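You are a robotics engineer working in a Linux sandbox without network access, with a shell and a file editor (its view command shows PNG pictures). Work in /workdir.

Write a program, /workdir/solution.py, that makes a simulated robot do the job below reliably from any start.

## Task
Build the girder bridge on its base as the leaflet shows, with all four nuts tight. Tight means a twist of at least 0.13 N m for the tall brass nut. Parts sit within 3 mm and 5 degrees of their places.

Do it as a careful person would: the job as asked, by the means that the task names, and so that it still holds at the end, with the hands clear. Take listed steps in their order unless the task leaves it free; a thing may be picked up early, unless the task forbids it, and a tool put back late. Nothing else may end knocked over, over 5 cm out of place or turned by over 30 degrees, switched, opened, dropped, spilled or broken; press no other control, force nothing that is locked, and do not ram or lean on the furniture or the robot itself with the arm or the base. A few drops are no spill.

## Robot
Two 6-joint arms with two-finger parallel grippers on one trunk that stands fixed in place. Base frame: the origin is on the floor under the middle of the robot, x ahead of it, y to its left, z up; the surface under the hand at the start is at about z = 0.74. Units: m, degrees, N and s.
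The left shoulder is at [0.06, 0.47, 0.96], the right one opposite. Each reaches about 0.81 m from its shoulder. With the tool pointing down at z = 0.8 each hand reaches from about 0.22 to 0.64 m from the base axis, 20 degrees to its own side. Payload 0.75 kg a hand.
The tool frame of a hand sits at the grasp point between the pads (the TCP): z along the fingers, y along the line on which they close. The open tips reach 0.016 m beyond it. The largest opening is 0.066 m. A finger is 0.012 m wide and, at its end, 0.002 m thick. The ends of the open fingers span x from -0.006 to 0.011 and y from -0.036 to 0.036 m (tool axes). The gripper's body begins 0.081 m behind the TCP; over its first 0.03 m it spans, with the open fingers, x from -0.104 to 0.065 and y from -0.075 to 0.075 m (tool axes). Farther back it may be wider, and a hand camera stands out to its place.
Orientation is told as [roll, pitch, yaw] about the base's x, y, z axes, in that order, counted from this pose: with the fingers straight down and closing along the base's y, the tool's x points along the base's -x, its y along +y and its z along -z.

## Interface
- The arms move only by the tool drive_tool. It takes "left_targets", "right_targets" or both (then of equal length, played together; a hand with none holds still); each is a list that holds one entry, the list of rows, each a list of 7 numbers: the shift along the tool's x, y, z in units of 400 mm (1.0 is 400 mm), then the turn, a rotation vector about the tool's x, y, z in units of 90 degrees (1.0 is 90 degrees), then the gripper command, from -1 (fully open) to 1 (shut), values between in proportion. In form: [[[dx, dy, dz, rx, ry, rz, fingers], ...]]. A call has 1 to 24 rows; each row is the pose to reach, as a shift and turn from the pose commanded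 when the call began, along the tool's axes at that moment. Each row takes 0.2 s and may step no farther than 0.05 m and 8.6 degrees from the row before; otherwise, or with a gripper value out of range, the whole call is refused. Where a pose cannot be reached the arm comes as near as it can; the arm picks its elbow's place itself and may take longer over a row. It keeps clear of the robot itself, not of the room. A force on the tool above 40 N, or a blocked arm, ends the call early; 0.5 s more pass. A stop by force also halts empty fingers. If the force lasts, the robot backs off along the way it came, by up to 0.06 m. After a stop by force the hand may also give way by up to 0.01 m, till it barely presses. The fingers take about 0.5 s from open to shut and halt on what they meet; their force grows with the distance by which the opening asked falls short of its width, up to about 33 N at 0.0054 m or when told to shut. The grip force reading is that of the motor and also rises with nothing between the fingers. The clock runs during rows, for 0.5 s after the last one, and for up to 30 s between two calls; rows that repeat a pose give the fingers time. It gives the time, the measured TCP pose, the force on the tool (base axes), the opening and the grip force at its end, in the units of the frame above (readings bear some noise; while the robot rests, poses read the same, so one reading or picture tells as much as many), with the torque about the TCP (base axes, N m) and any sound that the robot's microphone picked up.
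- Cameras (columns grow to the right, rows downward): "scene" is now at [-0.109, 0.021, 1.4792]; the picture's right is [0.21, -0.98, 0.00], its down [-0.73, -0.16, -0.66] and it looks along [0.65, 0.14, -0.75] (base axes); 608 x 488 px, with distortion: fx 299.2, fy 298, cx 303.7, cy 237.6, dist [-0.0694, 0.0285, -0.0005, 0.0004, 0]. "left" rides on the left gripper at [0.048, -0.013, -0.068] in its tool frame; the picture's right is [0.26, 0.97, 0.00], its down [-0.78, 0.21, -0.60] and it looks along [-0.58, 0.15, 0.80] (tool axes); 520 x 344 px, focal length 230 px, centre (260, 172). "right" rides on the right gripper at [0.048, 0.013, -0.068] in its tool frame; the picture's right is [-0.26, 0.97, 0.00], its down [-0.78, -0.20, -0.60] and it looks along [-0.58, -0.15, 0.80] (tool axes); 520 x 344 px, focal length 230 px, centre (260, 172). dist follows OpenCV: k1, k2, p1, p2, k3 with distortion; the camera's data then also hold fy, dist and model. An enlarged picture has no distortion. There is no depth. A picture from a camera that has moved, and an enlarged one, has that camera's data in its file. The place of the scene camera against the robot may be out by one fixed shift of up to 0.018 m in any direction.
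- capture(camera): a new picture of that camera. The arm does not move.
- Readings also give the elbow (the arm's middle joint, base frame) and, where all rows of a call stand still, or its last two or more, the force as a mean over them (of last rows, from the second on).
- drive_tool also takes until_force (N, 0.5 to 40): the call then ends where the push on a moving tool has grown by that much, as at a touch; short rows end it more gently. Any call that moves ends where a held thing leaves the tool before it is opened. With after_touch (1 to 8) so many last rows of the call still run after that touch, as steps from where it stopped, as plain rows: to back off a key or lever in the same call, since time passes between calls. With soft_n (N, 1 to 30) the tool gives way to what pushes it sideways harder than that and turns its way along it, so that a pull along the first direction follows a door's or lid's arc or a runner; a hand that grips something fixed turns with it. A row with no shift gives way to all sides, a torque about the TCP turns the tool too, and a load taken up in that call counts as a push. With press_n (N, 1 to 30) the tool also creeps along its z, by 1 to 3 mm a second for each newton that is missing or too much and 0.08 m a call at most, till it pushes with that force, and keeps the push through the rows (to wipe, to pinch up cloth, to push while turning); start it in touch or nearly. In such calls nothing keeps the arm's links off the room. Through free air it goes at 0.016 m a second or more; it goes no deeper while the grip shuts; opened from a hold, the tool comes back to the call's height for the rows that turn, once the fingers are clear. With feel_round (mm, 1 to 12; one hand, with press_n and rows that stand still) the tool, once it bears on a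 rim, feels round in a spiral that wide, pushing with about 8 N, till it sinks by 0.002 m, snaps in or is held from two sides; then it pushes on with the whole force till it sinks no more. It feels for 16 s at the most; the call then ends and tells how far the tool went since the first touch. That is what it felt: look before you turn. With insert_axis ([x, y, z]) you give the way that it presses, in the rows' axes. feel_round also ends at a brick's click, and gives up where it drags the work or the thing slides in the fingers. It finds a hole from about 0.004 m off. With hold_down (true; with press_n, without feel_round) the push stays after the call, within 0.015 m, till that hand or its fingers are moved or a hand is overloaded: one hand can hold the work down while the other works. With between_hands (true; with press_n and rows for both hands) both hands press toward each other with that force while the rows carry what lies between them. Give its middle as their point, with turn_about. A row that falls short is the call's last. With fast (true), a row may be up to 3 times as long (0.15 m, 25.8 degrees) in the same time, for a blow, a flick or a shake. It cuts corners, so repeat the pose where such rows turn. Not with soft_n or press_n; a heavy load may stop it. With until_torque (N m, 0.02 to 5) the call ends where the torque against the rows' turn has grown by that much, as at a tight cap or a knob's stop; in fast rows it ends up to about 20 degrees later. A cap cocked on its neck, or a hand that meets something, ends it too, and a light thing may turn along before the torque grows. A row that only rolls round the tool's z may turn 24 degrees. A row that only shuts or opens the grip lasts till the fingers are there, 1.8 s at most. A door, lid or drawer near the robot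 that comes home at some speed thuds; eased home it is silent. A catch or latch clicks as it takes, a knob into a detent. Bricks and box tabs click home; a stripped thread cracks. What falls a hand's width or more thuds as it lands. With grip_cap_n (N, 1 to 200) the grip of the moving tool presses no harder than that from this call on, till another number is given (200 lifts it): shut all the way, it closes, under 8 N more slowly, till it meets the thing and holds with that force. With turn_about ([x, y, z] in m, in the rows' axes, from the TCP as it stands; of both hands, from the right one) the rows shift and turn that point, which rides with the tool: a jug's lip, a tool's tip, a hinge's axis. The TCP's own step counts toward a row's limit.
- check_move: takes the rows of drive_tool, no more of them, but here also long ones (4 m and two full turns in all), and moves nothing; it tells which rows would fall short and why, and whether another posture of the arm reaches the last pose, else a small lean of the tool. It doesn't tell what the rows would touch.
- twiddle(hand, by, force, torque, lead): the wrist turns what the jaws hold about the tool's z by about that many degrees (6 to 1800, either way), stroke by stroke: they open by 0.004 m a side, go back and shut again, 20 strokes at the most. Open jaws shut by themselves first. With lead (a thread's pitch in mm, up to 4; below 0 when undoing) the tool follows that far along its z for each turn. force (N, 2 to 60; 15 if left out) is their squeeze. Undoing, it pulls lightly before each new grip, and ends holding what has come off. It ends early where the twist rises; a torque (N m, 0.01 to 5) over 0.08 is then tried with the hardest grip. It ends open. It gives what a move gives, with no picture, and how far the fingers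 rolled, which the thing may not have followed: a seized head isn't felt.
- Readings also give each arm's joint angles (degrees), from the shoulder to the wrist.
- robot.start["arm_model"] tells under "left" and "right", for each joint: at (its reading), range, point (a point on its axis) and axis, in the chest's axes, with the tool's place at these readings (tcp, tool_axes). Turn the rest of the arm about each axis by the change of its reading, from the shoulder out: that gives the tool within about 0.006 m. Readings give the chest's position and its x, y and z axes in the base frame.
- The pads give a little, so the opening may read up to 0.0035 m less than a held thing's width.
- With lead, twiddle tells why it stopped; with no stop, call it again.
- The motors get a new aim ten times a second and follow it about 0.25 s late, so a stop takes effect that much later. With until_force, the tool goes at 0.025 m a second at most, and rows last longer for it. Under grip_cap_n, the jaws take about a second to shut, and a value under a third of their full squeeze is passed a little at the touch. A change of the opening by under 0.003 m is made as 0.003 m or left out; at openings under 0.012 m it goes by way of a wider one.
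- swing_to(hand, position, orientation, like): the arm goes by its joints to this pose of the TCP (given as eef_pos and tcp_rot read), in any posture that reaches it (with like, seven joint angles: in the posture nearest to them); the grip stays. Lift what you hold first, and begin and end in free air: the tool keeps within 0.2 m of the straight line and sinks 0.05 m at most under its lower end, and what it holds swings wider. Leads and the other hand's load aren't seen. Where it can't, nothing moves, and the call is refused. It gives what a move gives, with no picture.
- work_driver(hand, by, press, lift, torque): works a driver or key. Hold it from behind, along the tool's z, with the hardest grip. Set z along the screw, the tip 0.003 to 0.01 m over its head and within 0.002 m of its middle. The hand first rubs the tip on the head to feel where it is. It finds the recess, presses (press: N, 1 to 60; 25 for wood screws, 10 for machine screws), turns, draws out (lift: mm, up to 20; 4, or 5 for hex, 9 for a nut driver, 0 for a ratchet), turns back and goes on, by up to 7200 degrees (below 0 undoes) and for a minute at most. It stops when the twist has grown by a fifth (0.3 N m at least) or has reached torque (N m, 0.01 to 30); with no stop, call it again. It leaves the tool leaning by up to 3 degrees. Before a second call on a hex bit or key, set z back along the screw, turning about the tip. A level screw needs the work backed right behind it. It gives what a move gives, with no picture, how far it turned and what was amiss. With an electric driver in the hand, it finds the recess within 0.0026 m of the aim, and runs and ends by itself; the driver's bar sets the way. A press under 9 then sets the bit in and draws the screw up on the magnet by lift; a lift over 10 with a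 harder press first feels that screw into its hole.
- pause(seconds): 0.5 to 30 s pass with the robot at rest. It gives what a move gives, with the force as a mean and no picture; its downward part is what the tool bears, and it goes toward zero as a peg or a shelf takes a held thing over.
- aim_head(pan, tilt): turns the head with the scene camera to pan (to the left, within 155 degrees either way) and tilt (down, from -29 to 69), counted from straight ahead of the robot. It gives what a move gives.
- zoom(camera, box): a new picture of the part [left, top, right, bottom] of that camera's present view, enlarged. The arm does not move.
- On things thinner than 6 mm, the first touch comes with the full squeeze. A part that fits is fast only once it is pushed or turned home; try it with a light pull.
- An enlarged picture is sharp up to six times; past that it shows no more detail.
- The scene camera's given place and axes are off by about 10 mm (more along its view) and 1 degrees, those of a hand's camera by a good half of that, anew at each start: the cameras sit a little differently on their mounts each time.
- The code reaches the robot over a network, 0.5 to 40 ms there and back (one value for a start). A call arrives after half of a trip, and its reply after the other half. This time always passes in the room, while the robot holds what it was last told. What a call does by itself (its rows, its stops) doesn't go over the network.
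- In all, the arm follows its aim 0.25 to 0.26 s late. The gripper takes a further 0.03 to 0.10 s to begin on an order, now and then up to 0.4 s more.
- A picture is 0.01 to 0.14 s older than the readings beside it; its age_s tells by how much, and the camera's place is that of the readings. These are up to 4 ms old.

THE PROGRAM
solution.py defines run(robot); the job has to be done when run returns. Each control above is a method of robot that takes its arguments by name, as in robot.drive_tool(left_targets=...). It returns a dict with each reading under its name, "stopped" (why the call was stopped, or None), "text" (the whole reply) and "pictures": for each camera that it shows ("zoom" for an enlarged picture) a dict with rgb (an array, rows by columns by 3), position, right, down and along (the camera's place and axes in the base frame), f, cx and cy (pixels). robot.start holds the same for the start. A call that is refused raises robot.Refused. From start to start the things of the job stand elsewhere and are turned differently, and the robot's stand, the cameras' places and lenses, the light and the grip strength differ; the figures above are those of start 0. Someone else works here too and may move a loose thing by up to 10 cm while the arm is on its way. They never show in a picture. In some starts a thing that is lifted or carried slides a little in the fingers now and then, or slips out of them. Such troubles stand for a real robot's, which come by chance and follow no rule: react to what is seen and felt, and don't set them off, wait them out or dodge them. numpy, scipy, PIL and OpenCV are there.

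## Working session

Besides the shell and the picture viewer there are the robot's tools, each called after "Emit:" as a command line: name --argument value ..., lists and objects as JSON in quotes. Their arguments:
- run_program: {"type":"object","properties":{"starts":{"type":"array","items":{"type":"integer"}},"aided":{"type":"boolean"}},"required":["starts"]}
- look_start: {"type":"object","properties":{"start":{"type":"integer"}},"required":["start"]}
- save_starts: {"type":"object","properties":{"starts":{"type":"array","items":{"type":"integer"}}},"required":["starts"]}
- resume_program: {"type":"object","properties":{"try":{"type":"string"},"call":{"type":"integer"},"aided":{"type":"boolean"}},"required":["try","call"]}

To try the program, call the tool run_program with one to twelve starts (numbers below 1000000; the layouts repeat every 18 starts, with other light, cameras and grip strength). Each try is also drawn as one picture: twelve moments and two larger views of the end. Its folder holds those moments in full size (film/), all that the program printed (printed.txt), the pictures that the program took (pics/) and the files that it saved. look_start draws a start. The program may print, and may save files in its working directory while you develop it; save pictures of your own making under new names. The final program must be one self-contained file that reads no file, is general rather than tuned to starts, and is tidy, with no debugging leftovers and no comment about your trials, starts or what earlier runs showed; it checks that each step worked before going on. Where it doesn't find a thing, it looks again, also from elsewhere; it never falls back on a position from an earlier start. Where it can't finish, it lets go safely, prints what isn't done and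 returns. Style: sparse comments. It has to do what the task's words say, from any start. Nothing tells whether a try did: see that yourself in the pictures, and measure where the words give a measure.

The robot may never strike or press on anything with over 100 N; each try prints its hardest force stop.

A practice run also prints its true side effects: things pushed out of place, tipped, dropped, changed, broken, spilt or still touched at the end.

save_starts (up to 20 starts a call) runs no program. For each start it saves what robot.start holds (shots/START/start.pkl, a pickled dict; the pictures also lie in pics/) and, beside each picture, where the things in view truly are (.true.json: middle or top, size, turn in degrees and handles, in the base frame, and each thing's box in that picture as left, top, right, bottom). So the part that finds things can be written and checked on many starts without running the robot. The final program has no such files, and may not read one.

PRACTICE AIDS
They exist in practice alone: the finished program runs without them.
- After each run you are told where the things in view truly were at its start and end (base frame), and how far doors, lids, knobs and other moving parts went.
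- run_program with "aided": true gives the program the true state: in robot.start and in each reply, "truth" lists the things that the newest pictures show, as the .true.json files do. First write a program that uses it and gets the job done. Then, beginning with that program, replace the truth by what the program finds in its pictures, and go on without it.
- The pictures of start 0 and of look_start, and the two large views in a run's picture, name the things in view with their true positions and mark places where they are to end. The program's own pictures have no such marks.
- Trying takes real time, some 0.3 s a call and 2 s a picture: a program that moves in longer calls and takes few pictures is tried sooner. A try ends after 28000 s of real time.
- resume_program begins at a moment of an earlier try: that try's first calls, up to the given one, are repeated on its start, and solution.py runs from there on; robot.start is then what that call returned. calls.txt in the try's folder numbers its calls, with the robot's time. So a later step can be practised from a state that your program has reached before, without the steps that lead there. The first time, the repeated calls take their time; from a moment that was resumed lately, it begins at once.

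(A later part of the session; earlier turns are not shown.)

```bash
cd /workdir && cat full.py dev.py ed.py lg.sh
```

```text
import sys; sys.path.insert(0,'/workdir')
from dev import *
def run(robot):
    try: bridge.run(Proxy(robot))
    except Exception:
        log(traceback.format_exc()); print(traceback.format_exc()[-200:])
    import resource; log('END cpu',time.process_time()-S['t0'],'MB',resource.getrusage(0).ru_maxrss/1e3)
"""Dev harness: logging, overlays, checkpoints."""
import os,sys,pickle,time,json,builtins,traceback
import numpy as np,cv2
import bridge
from bridge import *
np.set_printoptions(precision=1,suppress=True,linewidth=200)
S=dict(calls=0,clock=0,pics=0,n=0,t0=time.process_time())
def fmt(a):
    if isinstance(a,np.ndarray) and a.shape==(6,): return str(a*np.r_[[1e3]*3,[1/DEG]*3]) if np.abs(a[:3]).max()<0.1 else str(a)
    if isinstance(a,(float,np.floating)): return f'{a:.2f}'
    if isinstance(a,tuple): return '('+' '.join(f'{v:.4f}' for v in a)+')'
    return str(a)
def log(*a):
    with open('log.txt','a') as f: print(f"[{S['calls']} {S['clock']:.0f}s o{S['n']}]",*map(fmt,a),file=f)
def describe(m):
    k=m.part.kind; g=k.grips[m.grip]
    return f"MOVE {k.name} {m.arm.name[0]} lean {k.leans[m.grip]:.0f} pad {apply(g,PAD)*1e3} c {m.cost:.1f}={m.pick.cost:.1f}+{m.put.cost:.1f} drop {m.put.drop*1e3:.0f} {m.pick.at[:2,3]*1e3}->{m.put.at[:3,3]*1e3} {'SEAT' if m.seat is not None else ''}"
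bridge.log=log; bridge.describe=describe
class Proxy:
    def __init__(s,r): s.r=r; s.start=r.start; s.Refused=r.Refused
    def __getattr__(s,n):
        f=getattr(s.r,n)
        def g(**k):
            r=f(**k); S['calls']+=1; S['clock']=r.get('clock',S['clock']); S['last']=r
            if n in('zoom','capture'):
                for k,p in r['pictures'].items():
                    os.makedirs('p',exist_ok=True); p['src']=os.path.abspath(f"p/{S['calls']}.png"); cv2.imwrite(p['src'],np.asarray(p['rgb'])[...,::-1],[16,1])
            extra=[l for l in r['text'].split('\n') if l and not l.startswith(('clock','left_','right_','chest','head pan','left joints','right joints'))]
            if n not in('zoom','capture') and (r.get('stopped') or extra): log('!!',n,r.get('stopped'),extra)
            return r
        return g
def overlay(views,bodies,screens,poses):
    ims=[]
    for pic,mount in views:
        cam=chain(poses,mount); im=np.clip(pic.rgb,0,255).astype(np.uint8)[...,::-1].copy()
        pl={n:chain(poses,l) for n,(s,l) in bodies.items()}
        bl=[(s,chain(poses,l),m) for s,l,m in screens]+[(bodies[n][0],T,-1e-4) for n,T in pl.items()]
        for n,(s,l) in bodies.items():
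            i,uv,nn,o=visible(pic,cam,s,pl[n],bl,spacing=5)
            for (u,v),oo in zip(uv,o): cv2.circle(im,(int(u*16),int(v*16)),12,(255,0,255) if oo else (255,255,0),-1,cv2.LINE_AA,4)
        ims.append(im)
    h=max(i.shape[0] for i in ims); return np.hstack([np.pad(i,((0,h-i.shape[0]),(0,0),(0,0))) for i in ims])
_fit=bridge.fit
def fit(views,bodies,screens,poses,free,search):
    r=_fit(views,bodies,screens,poses,free,search)
    if views[0][0].size[0]<700 and 'camera' not in free and S.get('draw',1):
        os.makedirs('o',exist_ok=True); S['n']+=1; cv2.imwrite(f"o/{S['n']}.jpg",overlay(views,bodies,screens,r[0]),[1,80])
        with open(f"o/{S['n']}.pkl",'wb') as f: F(f).dump((views,bodies,screens,poses,free,search))
    return r
bridge.fit=fit
_init=Picture.__init__
def init(s,data,grey=None): _init(s,data,grey); s.src=data.get('src'); s.data={k:v for k,v in data.items() if k!='rgb'}
Picture.__init__=init
class F(pickle.Pickler):
    def persistent_id(s,o):
        if isinstance(o,Picture): return ('pic',o.src,o.grey,o.data,{k:getattr(o,k) for k in ('cam','tool','q','blinds') if hasattr(o,k)})
        if isinstance(o,Kind): return ('kind',o.name)
        if isinstance(o,Shape):
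            for k in KINDS.values():
                if k.shape is o: return ('shape',k.name)
def loadfit(f):
    from PIL import Image
    class U(pickle.Unpickler):
        def persistent_load(s,p):
            if p[0]=='pic':
                pic=Picture(dict(p[3],rgb=np.array(Image.open(p[1]).convert('RGB'))),p[2]); pic.__dict__.update(p[4]); return pic
            return KINDS[p[1]] if p[0]=='kind' else KINDS[p[1]].shape
    return U(open(f,'rb')).load()
KINDS={k.name:k for k in KIT+(BASE,)}
class P(pickle.Pickler):
    def persistent_id(s,o): return 'robot' if isinstance(o,Proxy) else o.name if isinstance(o,Kind) else None
def save(job,tag=''):
    os.makedirs('ck',exist_ok=True); import gzip
    with gzip.open(f"ck/{S['calls']}.pkl",'wb',1) as f: P(f).dump(job)
    if not os.path.exists('ck/start.pkl'): pickle.dump(job.robot.start,open('ck/start.pkl','wb'))
    log('CHECKPOINT',tag,'cpu',time.process_time()-S['t0'])
def load(robot,run,call):
    import gzip
    class U(pickle.Unpickler):
        def persistent_load(s,p): return robot if p=='robot' else KINDS[p]
    robot.start=pickle.load(open(f'/workdir/runs/{run}/ck/start.pkl','rb')); S['calls']=call
    return U(gzip.open(f'/workdir/runs/{run}/ck/{call}.pkl')).load()
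def wake(job):
    r=job.robot.pause(seconds=0.5)
    for a in job.arms:
        p=a.parked; a.note(r); a.adrift=True; a.aim=a.q; a.parked=p and abs(r[a.name+'_eef_pos'][1])>0.4
bridge.save=save; bridge.traceback=traceback
import fcntl,ctypes,gc
_survey=Job.survey
def survey(s):
    with open('/tmp/survey.lock','w') as f:
        try: _survey(s)
        finally: gc.collect(); ctypes.CDLL('libc.so.6').malloc_trim(0)
Job.survey=survey
_step=Job.step
def step(s):
    ctypes.CDLL('libc.so.6').malloc_trim(0); return _step(s)
Job.step=step

Part.snug=False
def sub(f,a,b,n=1):
    f=f if '/' in f or f.endswith('.py') and '_' not in f[:2] else 'src/'+f
    s=open(f).read(); assert s.count(a)>=1,(f,a)
    if n==1: assert s.count(a)==1,(f,a,s.count(a))
    open(f,'w').write(s.replace(a,b))
def between(f,a,b,new):
    """replace from the start of a up to (not including) b"""
    f='src/'+f; s=open(f).read(); assert s.count(a)==1,(f,a,s.count(a))
    i=s.index(a); j=len(s) if b is None else s.index(b,i+1)
    open(f,'w').write(s[:i]+new+s[j:])
#!/bin/bash
# compact log: counts strokes instead of listing them
python - "$@" <<'P'
import sys,re
n=0
for l in open(f'/workdir/runs/{sys.argv[1]}/log.txt'):
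    if re.search(r'over False| align ',l): n+=1; continue
    if re.search(sys.argv[2] if len(sys.argv)>2 else 'MOVE|check|  in |Trouble|!!|sink',l):
        print((f'({n})' if n else ''),re.sub(r' +',' ',re.sub(r'\[(\d+) \d+s (o\d+)\]',r'\1 \2',l.rstrip()))[:150]); n=0
P
```

```bash
cd /workdir && cat src/h_job.py src/f_plan.py
```

```text
# ---------------------------------------------------------------- the job

class Job:
    def __init__(self, robot):
        self.robot, self.room = robot, Room()
        self.arms = [Arm(robot, self.room, name) for name in ('left', 'right')]
        self.scene = Scene(robot)
        self.planner, self.hands = Planner(self.room, self.arms), Hands(self.room, self.scene)
        self.home, self.slides, self.pushes, self.audited = None, 0, 0, False

    def missing(self, kind):
        return len(kind.seats) - sum(part.kind is kind for part in self.room.parts)

    def open_seats(self, kind):
        taken = [part.seat for part in self.room.seated() if part.kind is kind]
        return [seat for seat in kind.seats if not any(np.allclose(other[:2, 3], seat[:2, 3], atol=5 * MM) for other in taken)]

    def due(self):
        return next((kind for kind in KIT if self.open_seats(kind)), None)

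    def slack_nuts(self):
        return [part for part in self.room.seated() if part.kind is NUT and not part.tight]

    def astray(self):
        """How far the base is from where it stood before it was drawn near."""
        return 0 if self.home is None else np.linalg.norm((self.home - self.room.base.at)[:2, 3])

    def undone(self):
        """What is still to do, in words."""
        left = [f'{len(self.open_seats(kind))} {kind.name}(s) not in place' for kind in KIT if self.open_seats(kind)]
        left += [f'{len(self.slack_nuts())} nut(s) not tight'] * bool(self.slack_nuts())
        return left + ['the base not back in its place'] * bool(self.astray() > 0.04)

    def use(self, arm):
        for other in self.arms:
            if other is not arm:
                other.park()
        return arm

    def survey(self):
        """Finds the base, the loose parts and the clutter afresh; parts that are out of sight keep their places."""
        room, first = self.room, self.scene.cam is None
        for arm in self.arms:
            arm.park()
        pic = self.scene.panorama()
        cam = room.find_base(pic, pic.told if first else self.scene.cam)
        before = [part for part in room.loose() if not (part.hidden or any(part is arm.held for arm in self.arms) or room.unmoved(pic, cam, part))]
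        room.parts, due = [part for part in room.parts if part not in before], self.due()
        for seat in self.open_seats(due) if due and not first else ():
            if self.missing(due):
                room.find_on_pins(pic, cam, due, seat)
        for kind in (TRUSS, DECK, GIRDER, TIE, PIER, NUT):
            room.find_parts(pic, cam, kind, self.missing(kind), fallen=not first)
        for part in before:
            if self.missing(part.kind) > 0 and all(np.linalg.norm(part.middle() - other.middle()) > 0.015 for other in room.parts):
                room.parts.append(part)
        if first:
            cam = self.scene.cam = room.refine(pic, cam)
            room.note_decoys(pic, cam)
        room.map_clutter(pic, cam)
        for kind in filter(self.missing, KIT):
            room.find_trace(pic, cam, kind)
        log('survey', room.base.at[:2, 3] * 1e3, heading(room.base.at) / DEG, 'missing', [self.missing(k) for k in KIT])  #DEV

    def spot_parts(self, pic, fallen=False):
        for kind in KIT:
            for part in self.room.find_parts(pic, pic.cam, kind, self.missing(kind), fallen):
                part.hidden = True

    def calibrate(self, arm):
        self.use(arm).set_fingers(OPEN)
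        for pic in arm.calibrate():
            self.spot_parts(pic)
        log('calibrated', np.round(arm.error[:6] / DEG, 1).tolist(), arm.error[6:12], arm.error[12:], 'missing', [self.missing(k) for k in KIT])  #DEV

    def visit(self, spot, distances=(0.24, 0.32), earlier=()):
        """Brings a hand's camera to where it sees a spot, from another side than earlier pictures did; gives that arm, if any can."""
        def cost(arm, q):
            return strain(q) - 25 * min([0.16] + [np.linalg.norm((arm.tool(q) @ arm.mount - pic.cam)[:2, 3]) for pic in earlier])

        offers = [(cost(arm, q), arm, q) for arm in self.arms for q in arm.viewpoints([spot], distances, (10, 30, 50))]
        if offers:
            _, arm, q = min(offers, key=lambda offer: offer[0])
            self.use(arm).travel(q, OPEN)
            arm.drive([arm.aim])
            return arm

    def search(self, kind):
        """Looks over the table from the hands, round the base first, till a part of this kind turns up."""
        around = [(0.1, -0.1), (0.1, 0.1), (0, -0.22), (0, 0.22), (-0.13, -0.1), (-0.13, 0.1), (0.15, 0.35), (-0.12, 0.35), (-0.12, -0.33)]
        for x, y in around:
            arm = self.visit(self.room.base.at[:3, 3] + (x, y, 0))
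            if arm:
                self.spot_parts(arm.mask(arm.look()), True)
                if self.room.loose(kind):
                    return
        self.room.phantoms.clear()
        raise Trouble(f'no {kind.name} is to be found')

    def verify(self, part, seat):
        """Has a close look at a part that seems to be in a seat."""
        arm = self.visit(part.middle(), (0.16, 0.22, 0.3))
        if arm:
            self.hands.check(arm, part, seat)
        part.near = None

    def examine(self, part):
        """Looks from several sides at how a part lies."""
        room, part.vague = self.room, False
        half = part.kind.shape.radius + (0.04 if part.perched else 0.01)
        points = part.middle() + half * np.vstack([np.eye(3), -np.eye(3)])
        self.use(None)
        pictures = [self.scene.look(points)]
        for _ in range(3):
            arm = self.visit(part.middle(), (0.18, 0.24, 0.3), pictures[1:])
            pictures += [arm.mask(arm.look(points))] if arm else []
        room.parts.remove(part)
        found = room.find_anyhow(pictures, part)
        room.parts.append(found or part)
        if found:
            found.hidden = True
            self.survey()
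        elif part.perched:
            room.forget(part)

    def carry(self, move):
        log(describe(move))  #DEV
        self.use(move.arm)
        self.planner.failed.append(move)
        self.audited = False
        if self.hands.grasp(move):
            self.hands.lift(move.arm, move.part)
            if move.seat is None:
                self.hands.set_down(self.planner.put_away(move.arm) if move.put is move.pick else move)
            elif move.part.kind is NUT:
                self.hands.start_nut(move)
            else:
                self.hands.seat(move)
        self.planner.failed.pop()

    def fetch(self, kind):
        """Brings a part to its seat, or a step nearer; what lies on the base or on other things goes first."""
        planner, room, seats = self.planner, self.room, self.open_seats(kind)
        strays = [part for part in room.loose() if part.perched or room.support(part.middle()) > TABLE]
        parts = sorted(strays, key=lambda part: -part.middle()[2])[:1] or room.loose(kind)
        if not parts:
            return self.search(kind)
        move = planner.to_seat(parts, seats) if parts[0].kind is kind else planner.aside(parts[0])
        move = move or planner.rescue([part for part in parts if part.perched or part.at[2, 2] < 0.9])
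        awkward = move.pick.cost + min(move.part.kind.effort[move.grip], 7) if move else np.inf
        slide = awkward > 9 and self.slides < 6 and not strays and planner.unblock(parts, seats, awkward - 4)
        if slide:
            return self.slide_base(slide)
        move = move or planner.uncover(parts[0]) or planner.rescue(parts)
        if not move:
            parts[0].vague = True
            raise Trouble(f'there is no way to move a {parts[0].kind.name} on')
        self.carry(move)

    def slide_base(self, slide):
        """Clears a part out of the base's way or, once that is free, slides the base."""
        log('slide', (slide.goal - self.room.base.at)[:2, 3] * 1e3, slide.move and describe(slide.move), [part.kind.name for part in slide.blockers])  #DEV
        if slide.blockers:
            moves = [self.planner.aside(part, avoid=slide.zone) for part in slide.blockers]
            if not any(moves):
                raise Trouble(f'a {slide.blockers[0].kind.name} is in the way of the base')
            return self.carry(min(filter(None, moves), key=lambda move: move.cost))
        self.home = self.room.base.at if self.home is None else self.home
        self.slides += 1
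        if slide.move:
            self.use(slide.move.arm)
            self.hands.drag(slide.move)
        else:
            self.push(slide.goal)

    def push(self, goal):
        shove = self.planner.shove(goal)
        if shove:
            log('PUSH', shove[0].name, self.room.base.at[:2, 3] * 1e3, shove[2][:2, 3] * 1e3, self.home[:2, 3] * 1e3, heading(inv(self.room.base.at) @ self.home) / DEG)  #DEV
            self.use(shove[0])
            self.hands.push(*shove)

    def run_down(self, nut):
        arm = min(self.arms, key=lambda a: self.planner.reach(a, NUT, nut.at, [TURNING], 0.02, 24)[0].min())
        self.hands.turn_nut(self.use(arm), nut)

    def audit(self):
        """Has a last look at the two ties that no nut holds down."""
        for part in self.room.seated():
            if part.kind is TIE and abs(part.seat[0, 3]) < 0.05:
                self.verify(part, part.seat)
        self.audited = True

    def push_back(self):
        if not self.pushes:
            self.survey()
        self.pushes += 1
        self.push(self.home)

    def step(self):
        """Does the next thing; False when nothing is left."""
        kind = self.due()
        uncalibrated = [arm for arm in self.arms if not arm.calibrated]
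        doubtful = next((part for part in self.room.loose() if part.vague or part.near is not None), None)
        if uncalibrated:
            self.calibrate(uncalibrated[0])
        elif doubtful:
            self.examine(doubtful) if doubtful.vague else self.verify(doubtful, doubtful.near)
        elif self.slack_nuts():
            self.run_down(self.slack_nuts()[0])
        elif kind:
            slide = kind is TRUSS and len(self.open_seats(TRUSS)) == 2 and self.slides < 6 and self.planner.station()
            self.slide_base(slide) if slide else self.fetch(kind)
        elif not self.audited:
            self.audit()
        elif self.astray() > 0.025 and self.pushes < 8:
            self.push_back()
        else:
            return False
        return True

    def empty_hands(self, blindly):
        for arm in self.arms:
            if arm.held:
                self.hands.set_down(self.planner.put_away(self.use(arm)), blindly)

    def recover(self, setbacks):
        for arm in self.arms:
            self.hands.let_go(arm)
        self.survey()
        self.empty_hands(setbacks > 1)

    def build(self):
        """Works step by step for as long as that gets it on; after a setback it looks at everything afresh and empties its hands."""
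        unsure, setbacks, steps, furthest = True, 0, 0, 0
        while setbacks < 12 and steps < 50:
            try:
                if unsure:
                    self.recover(setbacks)
                    unsure = False
                elif not self.step():
                    break
            except Exception as trouble:
                print(f'Setback: {trouble}.')
                log('TROUBLE', trouble, traceback.format_exc().split('  File')[-2].split('\n')[0][-30:] if isinstance(trouble, Trouble) else traceback.format_exc())  #DEV
                setbacks, unsure = setbacks + 1, True
            steps, progress = steps + 1, sum(1 + part.tight for part in self.room.seated())
            if progress > furthest:
                setbacks, steps, furthest = 0, 0, progress
            save(self)  #DEV

    def finish(self):
        for action in [lambda arm=arm: self.hands.let_go(arm) for arm in self.arms] + [lambda: self.empty_hands(True)] + [arm.park for arm in self.arms]:
            try:
                action()
            except Exception as trouble:
                print(f'Setback: {trouble}.')
        left = self.undone()
        print('Not done: ' + '; '.join(left) + '.' if left else 'The bridge is built and its four nuts are tight.')


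def run(robot):
    job = Job(robot)
    job.build()
    job.finish()
# ---------------------------------------------------------------- choosing grips and places to set things down

HOVER = 7 * MM
RELAY = 3
RIM = np.pad(BASE.shape.skin[BASE.shape.skin[:, 2] < 5 * MM], ((0, 0), (0, 1)))


class Hold:
    """A way to hold a part at a pose: how wide the fingers may open there, and how far above it they must let go."""

    def __init__(self, cost, at, opening, drop):
        self.cost, self.at, self.opening, self.drop = cost, at, opening, drop


class Move:
    def __init__(self, arm, part, grip, pick, put, seat=None):
        self.arm, self.part, self.grip, self.pick, self.put, self.seat = arm, part, grip, pick, put, seat
        self.cost, self.base = pick.cost + put.cost + part.kind.effort[grip], arm.room.base.at


Slide = namedtuple('Slide', 'goal move blockers zone')


def entry(kind, seat):
    """How far above its seat a part's holes meet the tips that they go over."""
    tips = (TOP + 98.5) * MM if kind is TIE and abs(seat[0, 3]) < 0.05 else kind.tips
    return tips - seat[2, 3] - kind.holes[0, 2]


class Planner:
    def __init__(self, room, arms):
        self.room, self.arms, self.failed = room, arms, []

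    def reach(self, arm, kind, at, grips, rise, least_elbow):
        """The strain of holding a part at each pose, by grip and by turn of the part."""
        T = (at[..., None, :, :] @ kind.turns)[..., None, :, :, :] @ kind.grips[grips, None]
        return np.maximum(strain(arm.joints(T), least_elbow), strain(arm.joints(up(rise) @ T), least_elbow - 3)), T

    def holds(self, arm, kind, at, rise, but, grips, drops=(0,), least_elbow=30):
        """For each of these grips that works, the best way to hold a part at a pose."""
        grips, upright = np.array(grips, int), at[2, 2] > 0.99
        cost, T = self.reach(arm, kind, at, grips, rise, least_elbow)
        g, turn = np.nonzero(np.isfinite(cost + kind.effort[grips, None]))
        best = {}
        for drop, spare in product(drops, (7, 4) if upright else (7, 4, 13)):
            extra = drop / 0.012 + (spare != 7) * 0.5
            worth = np.array([grips[a] not in best or best[grips[a]].cost > cost[a, b] + extra for a, b in zip(g, turn)], bool)
            if not worth.any():
                continue
            a, b = g[worth], turn[worth]
            opening = np.minimum(kind.widths[grips[a]] + 2 * spare * MM, OPEN)
            balls = place(gripper(opening), up(drop) @ T[a, b])
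            fingers = self.room.gap(balls[:, :-len(BODY)], but, 7 * MM, clutter=False) / MM
            for height in () if upright else (0, 0.005, 0.01, 0.016, 0.024):  # the fingers must come down past the part itself
                fingers = np.minimum(fingers, kind.distance(apply(inv(at) @ up(height), balls[:, TIPS, :3])).min(1) / MM + 1)
< truncated lines 321-355 >
...e: move.cost, default=None)
        if best and best.cost < 7:
            return best
        onward = self.table(kind, [(arm, holds) for (arm, _), holds in puts.items()])
        for part in sorted(parts, key=lambda p: self.table(kind, [(arm, picks[arm, p]) for arm in self.arms]).min()):
            relay = self.aside(part, onward)
            if relay:
                return relay if best is None or relay.cost + RELAY < best.cost else best
        return best

    def table(self, kind, found):
        """The least cost by arm and grip, from (arm, holds) pairs."""
        cost = np.full((len(self.arms), len(kind.grips)), np.inf)
        for arm, holds in found:
            for grip, hold in holds.items():
                cost[self.arms.index(arm), grip] = min(cost[self.arms.index(arm), grip], hold.cost)
        return cost

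    def spots(self, part, avoid):
        """Poses on the free table, or on the bare base, where a part can stand well clear of everything."""
        kind, room = part.kind, self.room
        yaws = np.arange(0, 2 * np.pi / len(kind.turns) - 0.01, 22.5 * DEG)
        x, y, yaw = np.array(list(product(np.arange(*AREA[:, 0], 0.015), np.arange(*AREA[:, 1], 0.02), yaws))).T
        at = flat(x, y, TABLE, yaw)
        foot = kind.shape.skin[kind.shape.skin[:, 2] < 2 * MM]
        ends = apply(at, foot[[foot[:, 0].argmin(), foot[:, 0].argmax()]])
        at = at[(ends[..., :2] @ room.safe[:, :2].T + room.safe[:, 2] < 0).all((1, 2))]
        foot = np.c_[foot, np.zeros(len(foot))][::len(foot) // 16 + 1]
        balls = place(foot, at)
        at = at[(room.gap(balls, [part], clutter=False) > 0.016) & (room.floor_gap(balls).min(-1) > 0.012)]
        if avoid is not None:
            at = at[((place(foot, at)[..., :2] @ avoid[:, :2].T + avoid[:, 2]).max(-1) > 0.025).all(-1)]
        if kind in (PIER, GIRDER) and avoid is None:
            x, y, yaw = np.array(list(product((-0.04, -0.02, 0, 0.02, 0.04), (-0.03, -0.015, 0, 0.015, 0.03), yaws))).T
            on_base = flat(x, y, TOP * MM, yaw)
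            on_base = room.base.at @ on_base[np.abs(place(foot, on_base)[..., 1]).max(1) < 0.055]
            at = np.concatenate([at, on_base[room.gap(place(foot, up(0.02) @ on_base), [part], clutter=False) > 0.016]])
        return at

    def aside(self, part, onward=None, avoid=None):
        """A move to a free spot from where the part gets on best, given the cost of its last move by arm and grip."""
        kind = part.kind
        picks = [self.picks(arm, part) for arm in self.arms]
        first = self.table(kind, zip(self.arms, picks)) + kind.effort
        last = kind.effort + (np.zeros_like(first) if onward is None else onward)
        spots = self.spots(part, avoid)
        if not (np.isfinite(first).any() and np.isfinite(last).any() and len(spots)):
            return None
        grips = set()
        for style, cost in product(np.unique(kind.styles[kind.usual]), (*first, *last, kind.effort)):
            alike = np.flatnonzero(kind.styles == style)
            grips.add(alike[(cost[alike] + 1e-3 * kind.effort[alike]).clip(0, 1e3).argmin()])
        grips = sorted(grips)
        first, last = first[:, grips], last[:, grips]
        there = np.array([[self.reach(arm, kind, spots, [grip], 0.04, 24)[0].min((1, 2)) for grip in grips] for arm in self.arms])
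        way = 3 * np.linalg.norm(spots[:, :2, 3] - part.at[:2, 3], axis=1)
        checked, doubt = {}, np.zeros(len(spots))
        for _ in range(80):
            rest = (there + last[..., None]).min((0, 1))
            hop = (there + doubt + rest).min(2) + kind.effort[grips] + 2 * RELAY
            total = first[..., None] + there + way + doubt + np.minimum(rest, (there + hop[..., None]).min((0, 1)))
            a, g, k = np.unravel_index(total.argmin(), total.shape)
            if not np.isfinite(total[a, g, k]):
                break
            if k in checked:
                move = Move(self.arms[a], part, grips[g], picks[a][grips[g]], checked[k][a][grips[g]])
                move.cost = total[a, g, k]
                return move
            checked[k] = [self.holds(arm, kind, spots[k], 0.04, [part], grips, least_elbow=24) for arm in self.arms]
            for (arm, holds), end in product(zip(self.arms, checked[k]), ('pick', 'put')):
                self.shun(arm, kind, holds, end)
            there[..., k] = self.table(kind, zip(self.arms, checked[k]))[:, grips]
            doubt += 0.15 + 0.3 * (np.linalg.norm(spots[:, :2, 3] - spots[k, :2, 3], axis=1) < 0.025)
            doubt[list(checked)] = 0
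        return None

    def rescue(self, parts):
        """A move that takes up one of the parts anyhow, to put it away as it then sits in the fingers."""
        moves = [Move(arm, part, grip, pick, pick) for part in parts for arm in self.arms for grip, pick in self.picks(arm, part, True).items()]
        moves = {(move.arm, move.part.kind.styles[move.grip]): move for move in sorted(moves, key=lambda move: -move.cost)}
        best = (np.inf, None)
        for move in sorted(moves.values(), key=lambda move: move.cost)[:10]:
            kind = move.part.kind
            if move.pick.cost + 6 < best[0]:
                put = self.resting(move.arm, move.part, inv(kind.grips[move.grip]), kind.widths[move.grip])
                best = min(best, (move.pick.cost + put.cost if put else np.inf, move), key=lambda offer: offer[0])
        return best[1]

    def uncover(self, part):
        """A move that takes another loose part away from beside this one."""
        skin = apply(part.at, part.kind.shape.skin)
        gaps = {other: other.kind.distance(apply(inv(other.at), skin)).min() for other in self.room.loose() if other is not part}
        for other in sorted(gaps, key=gaps.get):
            move = gaps[other] < 0.025 and (self.aside(other, avoid=ConvexHull(skin[:, :2]).equations - (0, 0, 0.015)) or self.rescue([other]))
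            if move:
                return move

    def resting(self, arm, part, grip, width):
        """The best way to set a part down that sits in the fingers like this: upright, or else so that it can be taken anew."""
        kind, opening, at = part.kind, min(width + 0.012, OPEN), part.at
        places = (self.spots(part, None)[:, None] @ kind.turns[::1 + 2 * kind.round]).reshape(-1, 4, 4)
        yaws = np.round(heading(places), 2)
        for rest, end in product(kind.rests[:1] + kind.tipped * bool(abs(grip[1, 1]) > 0.9) + kind.rests[1:], kind.ends):
            balls = place(gripper(min(opening, width + 8 * MM)), rest @ end @ inv(grip))
            if (balls[:, 2] - balls[:, 3]).min() < -MM:
                continue
            spots, offers = places @ rest @ end, {}
            tools = spots @ inv(grip)
            cost = strain(arm.joints(tools), 24) + strain(arm.joints(up(0.04) @ tools), 24) + 4 * (1 + tools[:, 2, 2])
            cost += 6 * np.linalg.norm(spots[:, :2, 3] - (0.42, 0.2 * arm.side), axis=1)
            for k in np.argsort(cost)[:min(np.isfinite(cost).sum(), 1500)]:
                balls = place(gripper(opening), tools[k])
                if yaws[k] not in offers and self.room.gap(balls, [part]) > 5 * MM and self.room.gap(balls[-len(BODY):], [part]) > 12 * MM:
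                    part.at = spots[k]
                    offers[yaws[k]] = Hold(cost[k] + (rest[2, 2] < 0.3 and min(self.take_strain([part], True), 99)), spots[k], opening, 0)
            part.at = at
            if offers:
                return min(offers.values(), key=lambda hold: hold.cost)

    def put_away(self, arm):
        """A move that sets the held part down on a free spot."""
        hold = self.resting(arm, arm.held, arm.grip, arm.width())
        if not hold:
            raise Trouble(f'there is no free spot for the {arm.held.kind.name}')
        log(' put away', hold.at[:3, 3] * 1e3, hold.at[2, 2], hold.cost)  #DEV
        return Move(arm, arm.held, 0, hold, hold)

    def top_strain(self, bases, spare):
        """For each pose of the base: the strain of putting on the trusses, ties and nuts, with some reach to spare."""
        cost = np.zeros(len(bases))
        for kind in (NUT, TRUSS, TIE):
            grips = np.flatnonzero(kind.firm & (kind.effort < 2.2) & (kind.leans % 15 == 0))
            for seat in kind.seats:
                k = np.flatnonzero(np.isfinite(cost))
                if len(k):
                    costs = [self.reach(arm, kind, flat(spare, -spare * arm.side, 0) @ bases[k] @ seat, grips, entry(kind, seat) + 0.02, 30)[0]
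                             for arm in self.arms]
                    cost[k] += (np.min(costs, (0, 3)) + kind.effort[grips]).min(-1)
        return cost

    def slid(self, slides):
        base = self.room.base.at
        return flat(base[0, 3] + slides[..., 0], base[1, 3] + slides[..., 1], TABLE, heading(base) + slides[..., 2])

    def take_strain(self, parts, anyhow=False):
        """The least cost of taking one of these parts."""
        kind = parts[0].kind
        return (self.table(kind, [(arm, self.picks(arm, part, anyhow)) for arm in self.arms for part in parts]) + kind.effort).min()

    def nut_strain(self, at):
        """How hard the loose nuts are to take with the finished bridge standing at a pose."""
        room, base, parts = self.room, self.room.base.at, self.room.parts
        nuts = room.loose(NUT)
        room.parts = room.seated() + nuts + [Part(kind, at, seat=seat) for kind in (TRUSS, TIE) for seat in kind.seats]
        room.set_base(at)
        cost = sum(min(self.take_strain([nut]), 40) for nut in nuts)
        room.parts = parts
        room.set_base(base)
        return cost

    def station(self):
        """A slide of the base that brings its top within reach and frees the nuts behind it; None if there is no need."""
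        base = self.room.base.at
        least = self.nut_strain(up(-1) @ base)
        in_reach = self.top_strain(base[None], 4 * MM)[0] < 10
        if in_reach and self.nut_strain(base) < least + 6:
            return None
        slides = np.array(list(product(np.arange(-0.18, 0.001, 0.01), np.arange(-0.2, 0.201, 0.01), (-12 * DEG, 0, 12 * DEG))))
        slide = self.best_slide(slides, self.top_strain(self.slid(slides), 12 * MM), lambda at: max(self.nut_strain(at) - least, 0))
        if slide is None and not in_reach:
            raise Trouble('the base cannot be brought within reach')
        return slide if slide and np.linalg.norm((slide.goal - base)[:2, 3]) > 0.015 or not in_reach else None

    def unblock(self, parts, seats, most):
        """A slide of the base after which one of the parts can be taken and seated, at a cost below `most`; or None."""
        room, base, kind = self.room, self.room.base.at, parts[0].kind
        slides = np.array(list(product((0, -0.025, -0.05), (-0.06, -0.045, -0.03, 0, 0.03, 0.045, 0.06), (0,))))
        cost = []
        for at in self.slid(slides):
            room.set_base(at)
            puts = self.table(kind, [(arm, self.puts(arm, kind, seat, ())) for arm in self.arms for seat in seats])
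            cost.append(self.take_strain(parts, parts[0].at[2, 2] < 0.9) + puts.min())
        room.set_base(base)
        return self.best_slide(slides, np.where((np.array(cost) < most) & slides.any(1), cost, np.inf))

    def best_slide(self, slides, cost, more_cost=lambda at: 0):
        """Of these slides (x, y, yaw), the best that can be made, by a seated part as a handle or else by pushing."""
        room, base = self.room, self.room.base.at
        cost = cost + 50 * np.hypot(slides[:, 0], 1.5 * slides[:, 1]) + 8 * np.abs(slides[:, 2])
        handles = [(arm, part, grip, pick) for part in room.seated() if part.kind in (PIER, GIRDER, DECK) and len(room.seated()) < 8
                   for arm in self.arms for grip, pick in self.picks(arm, part).items() if part.kind.firm[grip]]
        movable = {part: any(self.picks(arm, part) for arm in self.arms) for part in room.loose()}
        best = (np.inf, None)
        for k in np.argsort(cost)[:400]:
            if cost[k] >= best[0]:
                break
            goal = self.slid(slides[k])
            swept = place(RIM, self.slid(np.outer(np.linspace(0.3, 1, 8) ** 2, slides[k]))).reshape(-1, 4)
            blockers = [part for part in room.loose() if part.kind.distance(apply(inv(part.at), swept[:, :3])).min()
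                        < min(0.014, part.kind.distance(apply(inv(part.at) @ base, RIM[:, :3])).min() - MM)]
            total = cost[k] + 3 * len(blockers) + 600 * max(0.015 - room.floor_gap(swept).min(), 0)
            if total < best[0] and all(movable[part] for part in blockers):
                moves = [Move(arm, part, grip, pick, Hold(0, goal @ inv(base) @ pick.at, pick.opening, 0)) for arm, part, grip, pick in handles]
                for move in moves:
                    move.cost += strain(move.arm.joints(move.put.at @ move.part.kind.grips[move.grip]))
                    move.cost += {DECK: 0, GIRDER: 8, PIER: 8 + 1e3 * max(np.hypot(*slides[k, :2]) - 0.06, 0)}[move.part.kind]
                move = min(moves, key=lambda m: m.cost, default=None)
                total += move.cost / 4 if move else 5
                total += more_cost(goal) if total < best[0] else 0
                if total < best[0] and (move or self.shove(goal)):
                    best = total, Slide(goal, move, blockers, ConvexHull(swept[:, :2]).equations)
        return best[1]

    def shove(self, home):
        """The best push of the base toward a pose: the arm, the tool's pose on the base, and where the base goes; or None."""
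        room, base = self.room, self.room.base.at
        way, turn = (home - base)[:2, 3], np.clip(heading(inv(base) @ home), -6 * DEG, 6 * DEG)
        best = (np.inf, None)
        for side, length in product(range(4), (0.02, 0.035, 0.05, 0.07)):
            face = flat(0, 0, 0, side * np.pi / 2) @ flat(-BASE.shape.high[side % 2], 0, 10.5 * MM)
            shift = length * (base @ face)[:2, 0]
            gain = np.linalg.norm(way) - np.linalg.norm(way - shift)
            t = np.linspace(0, 1, 5)
            path = flat(*(base[:2, 3] + np.outer(t, shift)).T, TABLE, heading(base) + t * turn)
            cost = -200 * gain + 600 * max(0.01 - room.floor_gap(place(RIM, path[1:])).min(), 0)
            for arm, lean, roll in product(self.arms, (25, 35), (0, 1)) if gain > 4 * MM else ():
                R = spin(1, -lean * DEG) @ DOWN @ spin(2, roll * np.pi)
                touch = face @ pose(R, -R @ (FINGER[0, 1 + roll] * MM, 0, PAD[2]))
                total = cost + strain(arm.joints(np.array([path @ touch, up(0.04) @ path @ touch]))).max() + lean / 25
                if total < best[0]:
                    hand = place(gripper(OPEN), base @ touch)
                    behind = hand - np.r_[0.02 * shift / length, 0, 0]
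                    if room.gap(hand, [room.base], clutter=False) > 4 * MM and room.gap(behind) > 4 * MM:
                        best = total, (arm, touch, path[-1])
        return best[1]
```

```bash
cd /workdir && ls runs/041_start47 runs/038_start25 runs/034_start1; du -sh runs/* | sort -h | tail -20; cat off.py
```

```text
runs/034_start1:
calls.txt
ck
film.png
log.txt
o
p
printed.txt
solution.py

runs/038_start25:
ck
o
p

runs/041_start47:
ck
o
p
17M	runs/035_start1
18M	runs/032_start0
20M	runs/028_start0
20M	runs/029_start0
25M	runs/025_start0
26M	runs/007_start0
26M	runs/007_start2
41M	runs/018_start0
50M	runs/030_start0
70M	runs/022_start0
74M	runs/021_start0
104M	runs/034_start8
114M	runs/034_start1
129M	runs/034_start2
147M	runs/033_start0
150M	runs/034_start4
156M	runs/034_start5
171M	runs/034_start7
175M	runs/034_start6
244M	runs/034_start3
from dev import *
S['draw']=0
bridge.log=lambda *a: print(*map(fmt,a))
class R:
    Refused=KeyError
def ck(run,call):
    r=Proxy.__new__(Proxy); r.__dict__.update(r=None,Refused=KeyError); return load(r,run,call)
```

```bash
cd /workdir && sed -n 52,95p src/f_plan.py; ls runs/041_start47/ck runs/041_start47/o | head; rm -rf runs/00[0-9]_* runs/01[0-9]_* runs/02[0-9]_* runs/03[0-2]_* runs/03[3-5]*/o runs/03[3-5]*/p runs/03[6-9]_* runs/04[01]_*; du -sh runs; cat t33.py
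```

```text
            balls = place(gripper(opening), up(drop) @ T[a, b])
            fingers = self.room.gap(balls[:, :-len(BODY)], but, 7 * MM, clutter=False) / MM
            for height in () if upright else (0, 0.005, 0.01, 0.016, 0.024):  # the fingers must come down past the part itself
                fingers = np.minimum(fingers, kind.distance(apply(inv(at) @ up(height), balls[:, TIPS, :3])).min(1) / MM + 1)
            body = self.room.gap(balls[:, -len(BODY):], but, 20 * MM, clutter=False) / MM
            clutter = self.room.clutter_gap(balls).min(-1) / MM
            total = cost[a, b] + extra + np.square((7 - fingers) / 3.5) + ((20 - body) / 8) ** 3 + 4 * (clutter < 2) + (clutter < 8)
            for k in np.flatnonzero((fingers > 1.5) & (body > 4) & (clutter > -3) & ((balls[..., 2] - balls[..., 3]).min(-1) > TABLE + MM)):
                if grips[a[k]] not in best or total[k] < best[grips[a[k]]].cost:
                    best[grips[a[k]]] = Hold(total[k], at @ kind.turns[b[k]], opening[k], drop)
        return best

    def shun(self, arm, kind, holds, end):
        """Raises the cost of holds that are like those of moves which failed at this end ('pick' or 'put')."""
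        for move, (grip, hold) in product(self.failed, holds.items()):
            if move.part.kind is kind and np.linalg.norm(apply(getattr(move, end).at - hold.at, kind.shape.middle)) < 0.015:
                hold.cost += 0.7 + 2 * (move.arm is arm and kind.styles[grip] == kind.styles[move.grip])
        return holds

    def picks(self, arm, part, anyhow=False):
        """The holds for taking a part; one that lies, and is alike at both ends, may be stood on either."""
        ways, grips = part.at @ np.array(part.kind.ends), np.flatnonzero(part.kind.usual | anyhow)
        found = [item for at in ways[ways[:, 2, 2] > ways[:, 2, 2].max() - 0.5]
                 for item in self.holds(arm, part.kind, at, 0.04, [part], grips, least_elbow=20).items()]
        return self.shun(arm, part.kind, dict(sorted(found, key=lambda item: -item[1].cost)), 'pick')

    def puts(self, arm, kind, seat, but):
        drops = (0, 0.01, 0.02, 0.03) if kind is PIER else (0.007,) if kind is NUT else (0, 0.005)
        holds = self.holds(arm, kind, self.room.base.at @ seat, entry(kind, seat) + 0.02, but, np.flatnonzero(kind.firm), drops)
        return self.shun(arm, kind, holds, 'put')

    def to_seat(self, parts, seats):
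        """The best next move that brings one of the parts to, or nearer to, one of the seats."""
        kind = parts[0].kind
        picks = {(arm, part): self.picks(arm, part) for arm in self.arms for part in parts}
        puts = {(arm, n): self.puts(arm, kind, seat, parts[:len(parts) == 1]) for arm in self.arms for n, seat in enumerate(seats)}
        moves = [Move(arm, part, grip, picks[arm, part][grip], put, seats[n]) for (arm, n), holds in puts.items()
                 for part in parts for grip, put in holds.items() if grip in picks[arm, part]]
        best = min(moves, key=lambda move: move.cost, default=None)
        if best and best.cost < 7:
            return best
        onward = self.table(kind, [(arm, holds) for (arm, _), holds in puts.items()])
        for part in sorted(parts, key=lambda p: self.table(kind, [(arm, picks[arm, p]) for arm in self.arms]).min()):
            relay = self.aside(part, onward)
runs/041_start47/ck:

runs/041_start47/o:
530M	runs
from off import *
import glob
NM={'bridge base':BASE,'cream pier':PIER,'green cross girder':GIRDER,'blue bridge deck':DECK,'red side truss':TRUSS,'yellow top tie':TIE,'tall brass nut':NUT}
def setup(s):
    r=R(); r.start=pickle.load(open(f'shots/{s%18}/start.pkl','rb')); job=Job(r); room=job.room
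    ts=[t for f in glob.glob(f'shots/{s%18}/pics/*.true.json') for t in json.load(open(f))['things'] if t['name'] in NM]
    seen=set()
    for t in ts:
        if tuple(t['centre']) in seen: continue
        seen.add(tuple(t['centre'])); k=NM[t['name']]; p=Part(k,flat(*t['centre'][:2],TABLE,t['yaw']*DEG))
        if k is BASE: room.base=p
        else: room.parts.append(p)
    X,Y,Z=np.meshgrid(*[np.arange(a,b,CELL) for a,b in AREA.T],LAYERS,indexing='ij'); b=room.base.at[:3,3]
    solid=((X>b[0]+0.15+0.47*np.maximum(Z-.02,0))&(np.abs(Y-b[1])<0.21)&(Z<0.26))|((np.abs(X-0.44)<0.09)&(np.abs(Y-b[1]+0.23)<0.015)&(Z<0.04))|((np.abs(X-0.45)<0.1)&(np.abs(Y-b[1]-0.45)<0.015)&(Z<0.04))
    room.clutter=np.float32(ndimage.distance_transform_edt(~solid,sampling=(CELL,CELL,LAYERS[1]))); room.floor=room.clutter[...,0]
    room.safe=ConvexHull(np.vstack([apply(t.at,t.kind.shape.corners*(0.9,1,1))[:,:2] for t in room.things()])).equations
    if os.environ.get('REAL'):
        run=sorted(glob.glob(f'runs/{os.environ["REAL"]}_start{s}'))[-1][5:]; calls=sorted(int(f[:-4]) for f in os.listdir(f'runs/{run}/ck') if f[0].isdigit())
        old=ck(run,calls[2]); room.base.at=old.room.base.at; room.parts=[Part(p.kind,p.at) for p in old.room.parts]; room.safe=old.room.safe
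        if os.environ['REAL']>'034': room.clutter,room.floor=old.room.clutter,old.room.floor
        for a,o in zip(job.arms,old.arms): a.set_error(o.error)
    for a in job.arms: a.calibrated=True
    out=[]
    def carry(m):
        out.append(f"{m.part.kind.name[:2]}{'' if m.seat is not None else '~'}{m.arm.name[0]}{m.part.kind.leans[m.grip]:.0f}"+(f'({m.cost:.0f})' if m.cost>6 and m.seat is not None or m.pick.cost>3 else ''))
        m.part.at=m.put.at; m.part.seat=m.seat; m.part.tight=True
    def drag(m):
        d=(m.put.at-m.pick.at)[:2,3]*1e3; out.append(f'DRAG{m.part.kind.name[0]}({d[0]:.0f},{d[1]:.0f})'); room.set_base(m.put.at@inv(m.pick.at)@room.base.at); return True
    def push(arm,touch,goal):
        d=(goal-room.base.at)[:2,3]*1e3; out.append(f'PUSH({d[0]:.0f},{d[1]:.0f})'); room.set_base(goal)
    def search(kind): raise Trouble('-')
    job.carry=carry; job.hands.drag=drag; job.hands.push=push; job.use=lambda a:a; job.survey=lambda:0; job.search=search; job.audit=lambda:setattr(job,'audited',True)
    return job,out
bridge.log=lambda *a:0
if __name__=='__main__':
  for s in map(int,sys.argv[1:]):
    job,out=setup(s); t=time.time(); b=job.room.base.at[:2,3]*1e3
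    try:
        for n in range(60):
            if not job.step(): break
    except Trouble as e: out.append(str(e).upper())
    print(s,b.round().astype(int),' '.join(out),f'{time.time()-t:.0f}s',flush=True)
```

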